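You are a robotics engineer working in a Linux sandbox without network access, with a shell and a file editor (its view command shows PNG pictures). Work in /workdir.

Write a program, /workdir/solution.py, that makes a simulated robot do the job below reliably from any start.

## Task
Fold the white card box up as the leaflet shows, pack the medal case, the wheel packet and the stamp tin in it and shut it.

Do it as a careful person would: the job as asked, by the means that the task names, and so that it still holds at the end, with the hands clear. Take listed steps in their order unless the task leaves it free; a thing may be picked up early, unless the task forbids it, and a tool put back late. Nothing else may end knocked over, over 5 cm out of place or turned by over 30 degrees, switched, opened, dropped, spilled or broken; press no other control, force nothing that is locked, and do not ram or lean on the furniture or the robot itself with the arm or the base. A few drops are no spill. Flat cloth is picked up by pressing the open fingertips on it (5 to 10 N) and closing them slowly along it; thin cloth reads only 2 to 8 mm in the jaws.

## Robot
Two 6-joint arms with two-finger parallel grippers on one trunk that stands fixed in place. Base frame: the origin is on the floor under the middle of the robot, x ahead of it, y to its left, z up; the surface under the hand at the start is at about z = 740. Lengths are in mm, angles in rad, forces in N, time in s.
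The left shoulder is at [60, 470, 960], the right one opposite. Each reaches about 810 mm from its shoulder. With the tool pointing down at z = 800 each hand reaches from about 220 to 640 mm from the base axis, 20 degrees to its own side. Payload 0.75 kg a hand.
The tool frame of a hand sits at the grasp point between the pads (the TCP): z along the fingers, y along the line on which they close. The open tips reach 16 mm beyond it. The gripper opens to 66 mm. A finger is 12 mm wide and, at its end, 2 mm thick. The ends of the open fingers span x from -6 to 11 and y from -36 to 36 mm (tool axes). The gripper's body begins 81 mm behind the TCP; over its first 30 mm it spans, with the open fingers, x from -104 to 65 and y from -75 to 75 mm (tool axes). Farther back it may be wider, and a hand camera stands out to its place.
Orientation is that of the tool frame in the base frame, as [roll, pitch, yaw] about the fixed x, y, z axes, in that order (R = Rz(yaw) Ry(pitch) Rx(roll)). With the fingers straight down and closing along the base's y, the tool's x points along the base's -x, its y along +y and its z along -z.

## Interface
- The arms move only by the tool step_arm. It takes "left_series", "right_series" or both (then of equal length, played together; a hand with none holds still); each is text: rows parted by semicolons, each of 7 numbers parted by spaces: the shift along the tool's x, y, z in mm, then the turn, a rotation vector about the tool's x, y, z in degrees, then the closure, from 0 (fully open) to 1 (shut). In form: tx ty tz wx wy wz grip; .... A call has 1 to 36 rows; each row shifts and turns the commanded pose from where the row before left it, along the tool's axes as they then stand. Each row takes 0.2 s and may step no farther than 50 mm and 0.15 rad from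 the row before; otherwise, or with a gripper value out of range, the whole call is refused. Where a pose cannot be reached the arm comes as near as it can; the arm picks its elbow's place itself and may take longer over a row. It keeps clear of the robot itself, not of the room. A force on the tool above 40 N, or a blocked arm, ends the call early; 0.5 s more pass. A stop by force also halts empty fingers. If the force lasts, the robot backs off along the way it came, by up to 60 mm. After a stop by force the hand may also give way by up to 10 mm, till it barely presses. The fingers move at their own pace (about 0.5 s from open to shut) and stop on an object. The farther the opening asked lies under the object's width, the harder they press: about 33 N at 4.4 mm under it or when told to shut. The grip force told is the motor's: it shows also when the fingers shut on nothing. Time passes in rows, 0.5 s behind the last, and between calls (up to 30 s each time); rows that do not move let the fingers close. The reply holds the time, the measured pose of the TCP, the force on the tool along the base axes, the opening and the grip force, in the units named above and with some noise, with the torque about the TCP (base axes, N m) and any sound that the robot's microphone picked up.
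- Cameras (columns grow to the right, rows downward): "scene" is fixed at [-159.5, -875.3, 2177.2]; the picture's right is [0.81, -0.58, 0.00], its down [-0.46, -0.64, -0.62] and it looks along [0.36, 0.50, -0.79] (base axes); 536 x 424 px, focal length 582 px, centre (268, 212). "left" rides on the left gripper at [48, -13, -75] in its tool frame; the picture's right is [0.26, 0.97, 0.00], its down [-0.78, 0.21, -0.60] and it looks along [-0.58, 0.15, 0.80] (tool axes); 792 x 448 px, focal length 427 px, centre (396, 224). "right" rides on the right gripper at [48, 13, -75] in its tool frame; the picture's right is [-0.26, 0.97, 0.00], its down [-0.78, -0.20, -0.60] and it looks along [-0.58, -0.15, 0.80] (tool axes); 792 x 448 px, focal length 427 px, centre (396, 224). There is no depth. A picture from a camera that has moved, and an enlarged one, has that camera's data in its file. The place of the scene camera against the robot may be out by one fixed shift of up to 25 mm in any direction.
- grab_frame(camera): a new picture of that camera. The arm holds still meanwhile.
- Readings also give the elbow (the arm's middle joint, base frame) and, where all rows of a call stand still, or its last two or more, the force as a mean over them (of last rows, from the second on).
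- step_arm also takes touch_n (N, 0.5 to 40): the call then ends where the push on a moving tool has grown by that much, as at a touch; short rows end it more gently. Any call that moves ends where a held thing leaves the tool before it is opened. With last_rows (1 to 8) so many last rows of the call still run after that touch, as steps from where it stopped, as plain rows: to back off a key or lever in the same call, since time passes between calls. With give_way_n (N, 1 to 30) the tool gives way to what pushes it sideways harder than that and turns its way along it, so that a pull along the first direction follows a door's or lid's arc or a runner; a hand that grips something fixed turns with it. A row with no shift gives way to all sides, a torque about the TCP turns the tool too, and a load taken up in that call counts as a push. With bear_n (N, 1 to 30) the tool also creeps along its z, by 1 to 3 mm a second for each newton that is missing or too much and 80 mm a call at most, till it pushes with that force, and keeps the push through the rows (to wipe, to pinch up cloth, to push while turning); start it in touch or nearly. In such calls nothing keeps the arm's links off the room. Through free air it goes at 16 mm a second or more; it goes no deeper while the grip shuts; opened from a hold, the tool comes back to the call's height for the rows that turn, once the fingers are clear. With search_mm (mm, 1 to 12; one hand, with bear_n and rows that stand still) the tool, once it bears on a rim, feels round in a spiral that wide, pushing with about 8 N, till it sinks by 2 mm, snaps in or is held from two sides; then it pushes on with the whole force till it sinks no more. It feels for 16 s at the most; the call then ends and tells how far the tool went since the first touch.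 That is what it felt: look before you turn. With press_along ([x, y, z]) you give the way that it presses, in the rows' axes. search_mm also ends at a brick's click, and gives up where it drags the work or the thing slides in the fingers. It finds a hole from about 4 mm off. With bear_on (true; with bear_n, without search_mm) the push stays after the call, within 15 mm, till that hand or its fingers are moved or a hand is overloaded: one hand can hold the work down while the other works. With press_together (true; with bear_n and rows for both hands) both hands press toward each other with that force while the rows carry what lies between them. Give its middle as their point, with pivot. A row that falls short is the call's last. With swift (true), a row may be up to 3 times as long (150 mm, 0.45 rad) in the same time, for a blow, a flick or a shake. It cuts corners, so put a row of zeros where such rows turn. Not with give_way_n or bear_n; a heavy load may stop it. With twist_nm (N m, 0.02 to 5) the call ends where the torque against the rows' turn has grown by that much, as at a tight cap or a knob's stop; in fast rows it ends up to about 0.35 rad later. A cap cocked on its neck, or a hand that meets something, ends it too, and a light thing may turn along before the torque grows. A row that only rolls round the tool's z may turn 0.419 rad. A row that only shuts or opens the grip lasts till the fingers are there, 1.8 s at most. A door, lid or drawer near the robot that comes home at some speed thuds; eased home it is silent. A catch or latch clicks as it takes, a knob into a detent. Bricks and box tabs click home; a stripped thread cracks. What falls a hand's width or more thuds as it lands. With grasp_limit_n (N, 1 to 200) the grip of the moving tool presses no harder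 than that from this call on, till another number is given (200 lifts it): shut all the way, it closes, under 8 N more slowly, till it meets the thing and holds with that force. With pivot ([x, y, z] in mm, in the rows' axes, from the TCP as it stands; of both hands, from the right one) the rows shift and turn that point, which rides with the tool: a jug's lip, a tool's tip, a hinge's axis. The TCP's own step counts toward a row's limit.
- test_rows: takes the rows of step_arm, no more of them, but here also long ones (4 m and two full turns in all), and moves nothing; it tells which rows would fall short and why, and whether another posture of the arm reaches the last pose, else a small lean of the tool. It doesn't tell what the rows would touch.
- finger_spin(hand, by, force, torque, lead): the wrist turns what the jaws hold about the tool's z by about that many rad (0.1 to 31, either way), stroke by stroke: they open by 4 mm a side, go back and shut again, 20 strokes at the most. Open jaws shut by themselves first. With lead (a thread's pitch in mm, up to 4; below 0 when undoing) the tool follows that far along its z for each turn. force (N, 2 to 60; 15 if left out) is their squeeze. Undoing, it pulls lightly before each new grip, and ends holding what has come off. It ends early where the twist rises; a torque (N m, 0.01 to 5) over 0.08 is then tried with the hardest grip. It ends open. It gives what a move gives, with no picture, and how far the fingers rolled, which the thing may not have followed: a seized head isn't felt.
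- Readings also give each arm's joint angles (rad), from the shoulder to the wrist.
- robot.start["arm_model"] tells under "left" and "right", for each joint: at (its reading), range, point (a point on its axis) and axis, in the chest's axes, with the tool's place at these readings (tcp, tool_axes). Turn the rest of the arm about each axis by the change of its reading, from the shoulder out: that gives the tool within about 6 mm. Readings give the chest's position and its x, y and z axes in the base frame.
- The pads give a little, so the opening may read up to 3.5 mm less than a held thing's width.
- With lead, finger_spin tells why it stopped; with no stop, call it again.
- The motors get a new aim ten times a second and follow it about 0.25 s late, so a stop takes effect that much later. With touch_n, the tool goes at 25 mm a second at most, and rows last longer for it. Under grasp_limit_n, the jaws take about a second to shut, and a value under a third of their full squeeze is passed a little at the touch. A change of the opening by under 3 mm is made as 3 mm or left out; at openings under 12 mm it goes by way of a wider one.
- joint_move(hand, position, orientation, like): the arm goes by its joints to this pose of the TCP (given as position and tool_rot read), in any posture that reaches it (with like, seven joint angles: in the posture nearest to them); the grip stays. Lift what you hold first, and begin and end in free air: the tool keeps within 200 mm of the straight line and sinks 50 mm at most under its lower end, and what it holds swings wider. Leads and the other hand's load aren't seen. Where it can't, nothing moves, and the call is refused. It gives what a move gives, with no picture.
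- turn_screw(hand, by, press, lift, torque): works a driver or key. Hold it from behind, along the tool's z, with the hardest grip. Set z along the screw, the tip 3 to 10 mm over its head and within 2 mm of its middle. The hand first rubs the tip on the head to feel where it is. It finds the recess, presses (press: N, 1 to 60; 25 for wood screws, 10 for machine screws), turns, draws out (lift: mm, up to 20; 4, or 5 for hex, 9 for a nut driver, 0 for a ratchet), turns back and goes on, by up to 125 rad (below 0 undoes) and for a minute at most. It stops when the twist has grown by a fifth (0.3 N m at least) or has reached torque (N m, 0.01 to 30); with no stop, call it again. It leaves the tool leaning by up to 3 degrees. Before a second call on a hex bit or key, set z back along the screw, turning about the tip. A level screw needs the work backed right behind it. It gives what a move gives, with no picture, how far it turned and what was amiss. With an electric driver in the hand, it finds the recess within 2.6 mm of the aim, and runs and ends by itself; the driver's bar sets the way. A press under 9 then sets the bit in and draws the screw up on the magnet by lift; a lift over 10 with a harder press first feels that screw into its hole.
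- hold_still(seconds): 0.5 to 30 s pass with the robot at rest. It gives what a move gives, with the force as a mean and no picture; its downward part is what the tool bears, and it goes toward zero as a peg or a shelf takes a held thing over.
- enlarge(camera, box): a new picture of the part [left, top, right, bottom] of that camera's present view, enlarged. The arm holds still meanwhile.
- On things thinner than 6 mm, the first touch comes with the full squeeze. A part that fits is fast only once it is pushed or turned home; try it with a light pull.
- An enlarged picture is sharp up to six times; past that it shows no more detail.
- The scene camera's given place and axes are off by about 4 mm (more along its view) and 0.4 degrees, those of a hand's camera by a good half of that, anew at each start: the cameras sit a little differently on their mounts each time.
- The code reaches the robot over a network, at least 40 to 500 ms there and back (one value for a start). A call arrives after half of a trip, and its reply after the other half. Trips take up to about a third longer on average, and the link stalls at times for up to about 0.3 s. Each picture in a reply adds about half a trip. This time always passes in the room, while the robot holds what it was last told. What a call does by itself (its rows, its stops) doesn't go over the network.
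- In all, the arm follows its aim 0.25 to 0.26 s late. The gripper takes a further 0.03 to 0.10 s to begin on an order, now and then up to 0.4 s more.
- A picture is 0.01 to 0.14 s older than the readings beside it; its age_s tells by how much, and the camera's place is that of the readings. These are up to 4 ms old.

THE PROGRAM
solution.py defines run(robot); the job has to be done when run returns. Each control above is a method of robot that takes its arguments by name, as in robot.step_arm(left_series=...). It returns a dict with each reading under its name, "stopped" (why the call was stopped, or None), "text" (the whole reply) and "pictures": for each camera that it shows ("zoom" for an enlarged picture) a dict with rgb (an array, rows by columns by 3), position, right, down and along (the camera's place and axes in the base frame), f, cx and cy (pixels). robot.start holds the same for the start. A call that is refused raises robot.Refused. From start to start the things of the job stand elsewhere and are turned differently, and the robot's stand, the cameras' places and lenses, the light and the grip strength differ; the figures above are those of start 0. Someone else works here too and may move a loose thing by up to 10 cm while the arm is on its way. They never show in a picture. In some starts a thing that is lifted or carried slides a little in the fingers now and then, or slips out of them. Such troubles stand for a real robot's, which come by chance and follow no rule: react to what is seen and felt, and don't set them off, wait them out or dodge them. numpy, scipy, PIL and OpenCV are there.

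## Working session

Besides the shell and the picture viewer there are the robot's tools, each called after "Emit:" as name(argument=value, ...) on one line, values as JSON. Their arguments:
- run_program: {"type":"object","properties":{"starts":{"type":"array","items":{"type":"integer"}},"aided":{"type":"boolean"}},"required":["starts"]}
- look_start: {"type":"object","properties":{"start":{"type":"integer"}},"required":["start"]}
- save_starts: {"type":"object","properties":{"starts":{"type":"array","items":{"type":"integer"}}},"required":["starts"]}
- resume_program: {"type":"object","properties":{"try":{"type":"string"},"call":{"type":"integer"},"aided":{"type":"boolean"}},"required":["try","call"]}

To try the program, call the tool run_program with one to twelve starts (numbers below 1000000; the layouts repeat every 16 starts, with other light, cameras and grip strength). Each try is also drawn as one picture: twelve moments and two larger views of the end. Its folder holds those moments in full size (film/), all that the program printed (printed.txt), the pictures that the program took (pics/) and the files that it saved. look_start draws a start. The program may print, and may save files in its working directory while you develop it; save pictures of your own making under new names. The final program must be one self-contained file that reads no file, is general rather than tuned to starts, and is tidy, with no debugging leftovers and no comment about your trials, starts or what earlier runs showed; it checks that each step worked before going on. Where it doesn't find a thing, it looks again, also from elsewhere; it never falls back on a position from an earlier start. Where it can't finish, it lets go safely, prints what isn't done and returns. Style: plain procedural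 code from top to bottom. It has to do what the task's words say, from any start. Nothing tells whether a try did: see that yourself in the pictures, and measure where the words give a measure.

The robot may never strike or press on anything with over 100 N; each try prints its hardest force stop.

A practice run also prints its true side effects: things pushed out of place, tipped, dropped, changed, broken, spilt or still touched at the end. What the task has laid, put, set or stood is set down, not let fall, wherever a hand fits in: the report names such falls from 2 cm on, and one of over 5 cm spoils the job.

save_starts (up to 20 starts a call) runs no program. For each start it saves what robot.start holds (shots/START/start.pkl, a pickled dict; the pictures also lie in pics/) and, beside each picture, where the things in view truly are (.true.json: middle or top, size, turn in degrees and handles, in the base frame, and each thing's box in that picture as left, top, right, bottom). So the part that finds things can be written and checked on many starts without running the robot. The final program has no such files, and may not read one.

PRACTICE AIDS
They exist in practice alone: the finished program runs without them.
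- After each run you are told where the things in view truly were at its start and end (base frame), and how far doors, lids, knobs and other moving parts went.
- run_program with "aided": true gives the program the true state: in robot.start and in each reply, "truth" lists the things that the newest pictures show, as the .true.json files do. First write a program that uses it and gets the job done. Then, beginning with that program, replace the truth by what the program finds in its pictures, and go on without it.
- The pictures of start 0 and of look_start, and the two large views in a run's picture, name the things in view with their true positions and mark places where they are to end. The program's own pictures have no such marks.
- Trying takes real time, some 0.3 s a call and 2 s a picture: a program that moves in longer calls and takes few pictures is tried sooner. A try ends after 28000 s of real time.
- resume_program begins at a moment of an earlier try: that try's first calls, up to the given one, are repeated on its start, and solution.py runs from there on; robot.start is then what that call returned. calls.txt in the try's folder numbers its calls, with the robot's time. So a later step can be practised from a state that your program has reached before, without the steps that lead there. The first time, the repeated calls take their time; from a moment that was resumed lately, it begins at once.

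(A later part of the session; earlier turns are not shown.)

View /workdir/pics/s.png

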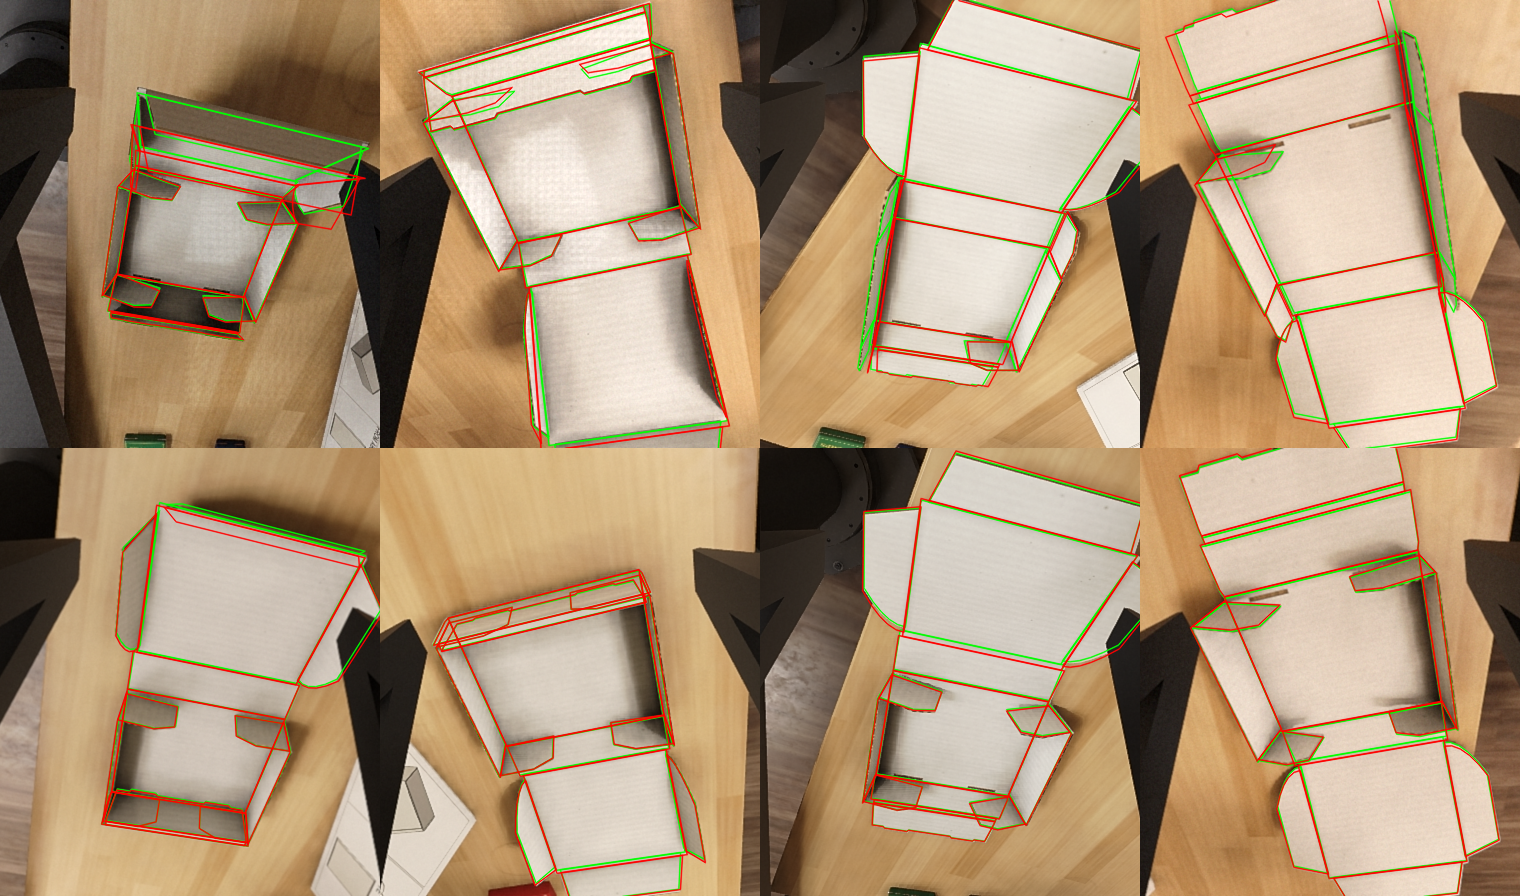

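```bash
cd /workdir/tool && cat > /tmp/e5.py <<'EOF'
from ed import *
fn('''
def fit_box(views):
    """Set the box's place and folds to what these views show, staying with what was expected where they show nothing."""
    expected, low, high = shape_limits(len(views))
    sharp = [read_clues(view) for view in views]
    clues = [(camera, [1.5 * cv2.GaussianBlur(each, (0, 0), 1.5) for each in lines], card) for camera, lines, card in sharp]
    way = dict(zip(['x', 'y', 'yaw', *FOLDS, 'dx', 'dy'], np.eye(len(expected))))
    placing = np.array([way['x'], way['y'], 0.4 * way['yaw'], way['dx'], way['dy']])
    folding = np.array([0.4 * way['tilt'], 0.4 * (way['tilt'] + way['lid']), 0.4 * way['back'], 0.4 * way['lid'],
                        way['back'] - 1.3 * way['lid'], way['back'] - way['lid'], 0.4 * way['lid'] - 1.6 * way['flap'],
                        way['front'] - 2 * way['top'], *list(way.values())[6:-2]])
    both = np.vstack([placing, folding[~folding[:, low == high].any(1)]])
    firmness = 15 * (1 + 3 * way['back'] - way['x'] - way['y'] - way['yaw'])

    def score(shape):
        inside = np.clip(shape, low, high)
        return shape_match(inside, clues) - firmness @ np.log1p(np.abs(shape - expected) / 4) - 9 * np.abs(shape - inside).sum()

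    def scan(shape, name, step):
        k = way[name].argmax()
        return [shape + (angle - shape[k]) * way[name] for angle in (shape[k], expected[k], *np.arange(low[k], high[k], step))]

    def refold(shape):
        for name in FOLDS:
            shape = max(scan(shape, name, 4), key=score)
        return climb(score, shape, both, (4, 2))

    moved = max((expected + x * way['x'] + y * way['y'] for x in range(-24, 25, 6) for y in range(-36, 37, 6)), key=score)
    shape = max((refold(each) for each in (expected, climb(score, moved, placing, (24, 12, 6, 3, 1.5)))), key=score)
    for first, second in (('back', 'lid'), ('front', 'top')):
        near = sorted([b for a in scan(shape, first, 11)[2:] for b in scan(a, second, 15)[2:]], key=score)[-3:]
        pair = np.array([way[first], way[second], way[first] - 1.5 * way[second]])
        shape = max([shape] + [climb(score, each, pair, (5, 2.5)) for each in near], key=score)
    shape = refold(shape)
    clues = sharp
    state['box'], state['folds'] = unfold(np.clip(climb(score, shape, both, (1, 0.5)), low, high))
''')
sub("""    move(hand, *[arc(angle) for angle in np.linspace(top, free, 8)], raised(arc(free), 80), step=6)
""","""    back = [arc(angle) for angle in np.linspace(top, free, 8)]
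    heights = np.maximum.accumulate([pose[0][2] for pose in back])
    move(hand, *[raised(pose, z - pose[0][2]) for pose, z in zip(back, heights)], raised(arc(free), 80), step=6)
""")
sub("""    state['folds'][name] = max(start + 6, sprung(top))
""","""    state['folds'][name] = max(start + 4, sprung(top) + 3)
""")
sub("""{side: sprung(top), **rocked(17)}])
    release(hand)
""","""{side: sprung(top), **rocked(17)}])
    release(hand)
    state['folds'][side] = 82.0
""")
sub("""    lead(hand, grip, [{'back': sprung(top), 'lid': 14}])
""","""    lead(hand, grip, [{'back': sprung(top - 15), 'lid': 15, 'flap': state['folds']['flap'] + 4}])
""")
sub("""    lead(hand, grip, [{'flap': 62}])
""","""    lead(hand, grip, [{'flap': 62, 'lid': 11}])
""")
sub("{'lid': max(lid, 30)}])","{'lid': max(lid, 27)}])")
fn('''
def set_walls():
    """See to it that all four ears are folded in and both side walls stand upright."""
    folds = lambda name: state['folds'][name]
    for name in NAMES[3:7]:
        insist('fold the ears in', lambda k: fold_ear(name, k), lambda: folds(name) > 80)
    for sign in '+-+':
        insist('set the side walls upright', lambda k: straighten_side(sign, k), lambda: folds('side' + sign) > 79, 2, False)


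def lock_front(attempt):
    if state['folds']['top'] + state['folds']['inner'] < 50:
        return crease_front(attempt)
    set_walls()
    tuck_front(attempt)
''',after='tuck_front')
sub("""    for name in NAMES[3:7]:
        insist('fold the ears in', lambda k: fold_ear(name, k), lambda: folds(name) > 80)
    for sign in SIGNS:
        insist('set the side walls upright', lambda k: straighten_side(sign, k), lambda: folds('side' + sign) > 80, 1, False)
""","""    set_walls()
""")
sub("insist('lock the front wall', tuck_front,","insist('lock the front wall', lock_front,")
sub("""    arrange(plan_packing)
""","""    insist('set the box within reach', lambda k: arrange(plan_packing), lambda: plan_packing()[0] < EASY + 6, 3, False, None)
""")
EOF
./py /tmp/e5.py; ./mk.py lib; time N=45 ./py ev.py 2 '081_start1[468]/look*' '081_start2[457]/look*'
```

```text
081_14/1603 f 36>35(28) t 66>62(69)
081_14/1742 fe- 86>86(92) f 47>48(53) t 78>86(78)
081_14/1844 fe- 86>86(92) fe+ 92>83(94) l 31>32(26) box[1 4 0]
081_14/2008 fl 62>76(60) fe- 86>86(92) fe+ 84>86(94)
081_14/2174 fe- 86>86(92)
081_14/2300 fe- 86>86(92)
081_16/1462 w+ 60>72(64)
081_16/1864 w- 97>99(93)
081_24/0518 l 22>16(21) b 0>2(-4)
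081_24/1321 f 35>40(57) fe+ 92>78(95) s- 78>88(66) t 83>102(74) box[2 9 1]
081_24/1451 fl 18>8(-6) fe- 92>80(90) f 37>36(57) fe+ 70>78(95) w+ 63>54(63) t 98>106(74) box[ 1 10  0]
081_24/1591 fl 66>63(49) fe- 74>74(90) f 42>42(57) fe+ 70>70(95) t 101>101(74) box[ 1 11  0]
081_24/1737 fl 67>69(49) fe- 74>74(90) f 42>42(57) fe+ 71>71(95) t 101>101(74) box[ 2 11  0]
081_24/1851 fe- 74>74(90) f 42>47(56) fe+ 72>72(94) l 14>4(15) be- 110>102(97) b 45>45(34) t 101>86(73) box[4 7 0]
081_25/2062 l 14>5(15) b 45>44(36)
081_25/2304 fl 90>72(85) be+ -6>0(89) be- 121>102(89)
081_27/0382 s+ 89>77(82)
081_27/0469 b 0>2(-4)
081_27/1549 fl 62>73(61)
081_27/1834 w- 88>99(93)
081_27/2161 w- 97>98(93) l 9>8(15) b 42>42(36)
21 of 88 time 5.3
T -0.4±0.7; b 1.7±2.2; l -1.1±3.1; f 0.5±10.8; t 0.9±15.1; s+ -0.7±2.1; s- 0.0±2.0; w+ -1.2±4.9; w- 1.4±4.8; fl 0.2±13.4; fe+ 0.4±6.4; fe- 0.4±5.6; be+ -2.9±69.9; be- -0.6±5.7
real	4m7.640s
user	7m53.531s
sys	0m0.421s
```

```bash
cd /workdir/tool; ./py ov.py 081_24/1591 081_25/2304
```

```text
081_24/1591 fit 5164 true 5578 [ 0.  -1.5  0.  -0.5 -0.5]
081_25/2304 fit 4494 true 4442 [ 0.   0.5  0.   0.5 -0.5]
```

View /workdir/pics/s.png

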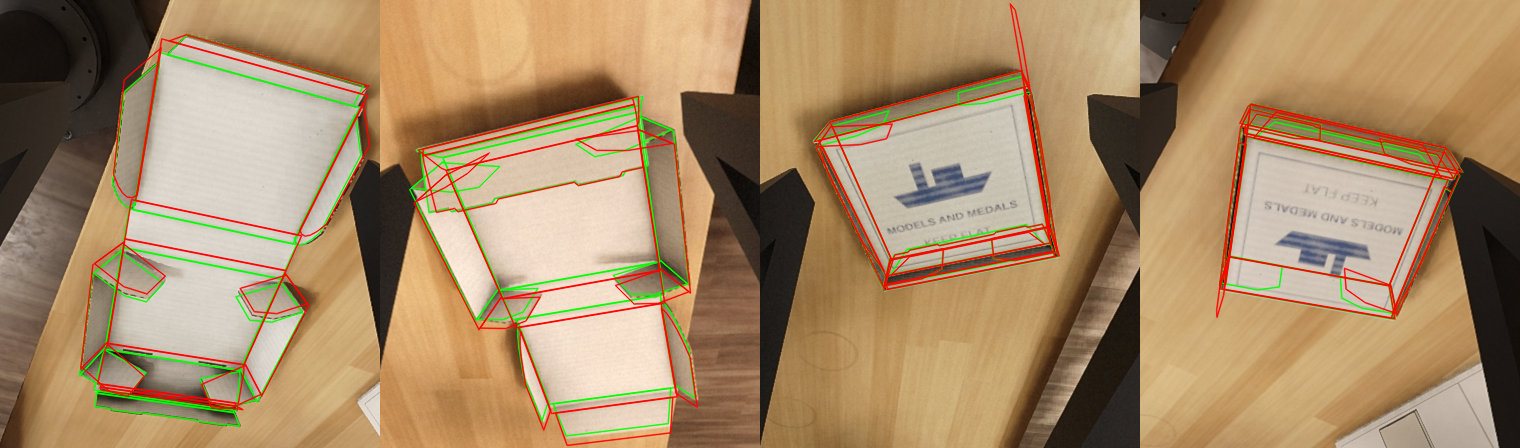

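```bash
cd /workdir/tool && cat > /tmp/e6.py <<'EOF'
from ed import *
s=open('/workdir/src/d_shape.py').read(); i=s.index("    moved = max((expected")
s=s[:i]+'''    def settle(shape):
        for first, second in (('back', 'lid'), ('front', 'top')):
            near = sorted([b for a in scan(shape, first, 11)[2:] for b in scan(a, second, 15)[2:]], key=score)[-3:]
            pair = np.array([way[first], way[second], way[first] - 1.5 * way[second]])
            shape = max([shape] + [climb(score, each, pair, (5, 2.5)) for each in near], key=score)
        return refold(shape)

    def moved(step, turns):
        grid = [expected + vec(step * x, step * y, turn) @ placing[:3] for x in range(-6, 7) for y in range(-7, 8)
                for turn in turns]
        return climb(score, max(grid, key=score), placing, (12, 6, 3, 1.5))

    best = settle(max(refold(expected), refold(moved(5, [0])), key=score))
    if np.abs(best - expected)[:2].max() > 7 or np.abs(best - expected).max() > 18:
        best = max(best, settle(moved(22, range(-75, 76, 25))), key=score)
        for hop in (10 * way['y'], -10 * way['y'], 7 * way['x'], -7 * way['x']):
            best = max(best, settle(best + hop), key=score)
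    clues = sharp
    state['box'], state['folds'] = unfold(np.clip(climb(score, best, both, (1, 0.5)), low, high))
'''
open('/workdir/src/d_shape.py','w').write(s)
sub("""    state['views'] = [take_view(hand) for hand in hands]
    fit_box(state['views'])
""","""    state['views'] = [take_view(hand) for hand in hands]
    fit_box(state['views'])
    if again and np.linalg.norm(state['box'][:2] - origin[:2]) > 35:
        look(hands, again - 1)
""")
sub("def look(hands=None):","def look(hands=None, again=2):")
EOF
./py /tmp/e6.py; ./mk.py lib; ls ../runs/081_start22/look* | tail -1; time N=45 ./py ev.py 1 '081_start24/look_1[2-5]*' '081_start22/look_21*' '081_start24/look_06*' '081_start14/look_07*'; ./mk.py; ./dr.sh 0 9
```

```text
../runs/081_start22/look_2147.pkl
081_22/2147 fl 90>10(64) l 90>87(14) f 52>32(48) be+ 92>84(92) s+ 78>90(82) b 90>90(11) t 92>0(89) box[  3 170   0]
081_24/1321 fe+ 92>88(95)
081_24/1385 fl 17>18(0) f 35>36(57) fe+ 70>70(95) t 100>101(74) box[ 1 14  1]
081_24/1451 fl 18>15(-6) f 37>37(57) fe+ 70>70(95) t 98>100(74) box[ 1 13  0]
081_24/1522 fe+ 70>88(95)
081_24/1591 fl 66>63(49) fe- 74>74(90) f 42>42(57) fe+ 70>70(95) t 101>101(74) box[ 1 11  0]
6 of 12 time 10.8
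T 0.0±0.0; b 1.6±1.1; l -0.5±2.7; f -9.8±10.6; t 2.4±44.8; s+ -1.2±1.5; s- -0.5±1.9; w+ -0.4±2.8; w- 0.6±3.1; fl -0.3±45.8; fe+ -0.9±23.3; fe- 0.2±3.2; be+ -8.3±0.0; be- -2.9±0.0
=== layout 0#1**#2 [c3] x=442 y=-83 yaw=19#3 x=410 y=-50 yaw=0#4 [c6]#5 [c7]#6 yaw=12 [c6 from 20]#7 [c7]#8 x=385 y=20 yaw=-12 [c8 from 18]#9 [c12]#13 y=-85 yaw=0 [c6 from inf]#14 [c7] [c7] [c7] [c7] [c7] Stopped: could not lock the front wall. Not done: folding the box, packing the goods, shutting the box.end real 18calls 410 pics 43
=== layout 9#1**#2 [c11] x=386 y=58 yaw=-157#3 x=410 y=50 yaw=-180#4 [c7]#5 [c6]#6 [c6]#7 yaw=168 [c6 from 29]#8 x=435 [c8 from 23]#9* x=385 y=-20 yaw=-168 [c8 from 20]#13 y=85 yaw=-180 [c6 from inf]#14 [c7] [c7] [c7] [c7] [c7] Stopped: could not lock the front wall. Not done: folding the box, packing the goods, shutting the box.end real 24calls 435 pics 48
real	1m22.538s
user	2m11.798s
sys	0m0.204s
```

```bash
cd /workdir/tool && sed -i "s/'stopped':None,'text':''/'stopped':None,'text':'click'/" dry.py && ./dr.sh 0 9
```

```text
=== layout 0#1**#2 [c3] x=442 y=-83 yaw=19#3 x=410 y=-50 yaw=0#4 [c6]#5 [c7]#6 yaw=12 [c6 from 20]#7 [c7]#8 x=385 y=20 yaw=-12 [c8 from 18]#9 [c12]#13 y=-85 yaw=0 [c6 from inf]#14 [c7]#15 [c5]#16 x=410 y=-15 [c5 from 14]#17 [c1]#18 [c3]#19 [c3]#20 x=385 y=55 yaw=-12 [c13 from inf]#21 x=410 y=-15 yaw=0 [c7 from 24]#22*#23*#24* #25 end real 27calls 425 pics 66
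=== layout 9#1**#2 [c11] x=386 y=58 yaw=-157#3 x=410 y=50 yaw=-180#4 [c7]#5 [c6]#6 [c6]#7 yaw=168 [c6 from 29]#8 x=435 [c8 from 23]#9* x=385 y=-20 yaw=-168 [c8 from 20]#13 y=85 yaw=-180 [c6 from inf]#14 [c7]#15 x=410 y=15 [c5 from 14]#16 x=385 y=50 [c5 from 13]#17 [c1]#18 [c3]#19 [c3]#20 y=-55 yaw=-168 [c13 from inf]#22*#23*#24* #25 end real 30calls 450 pics 71
```

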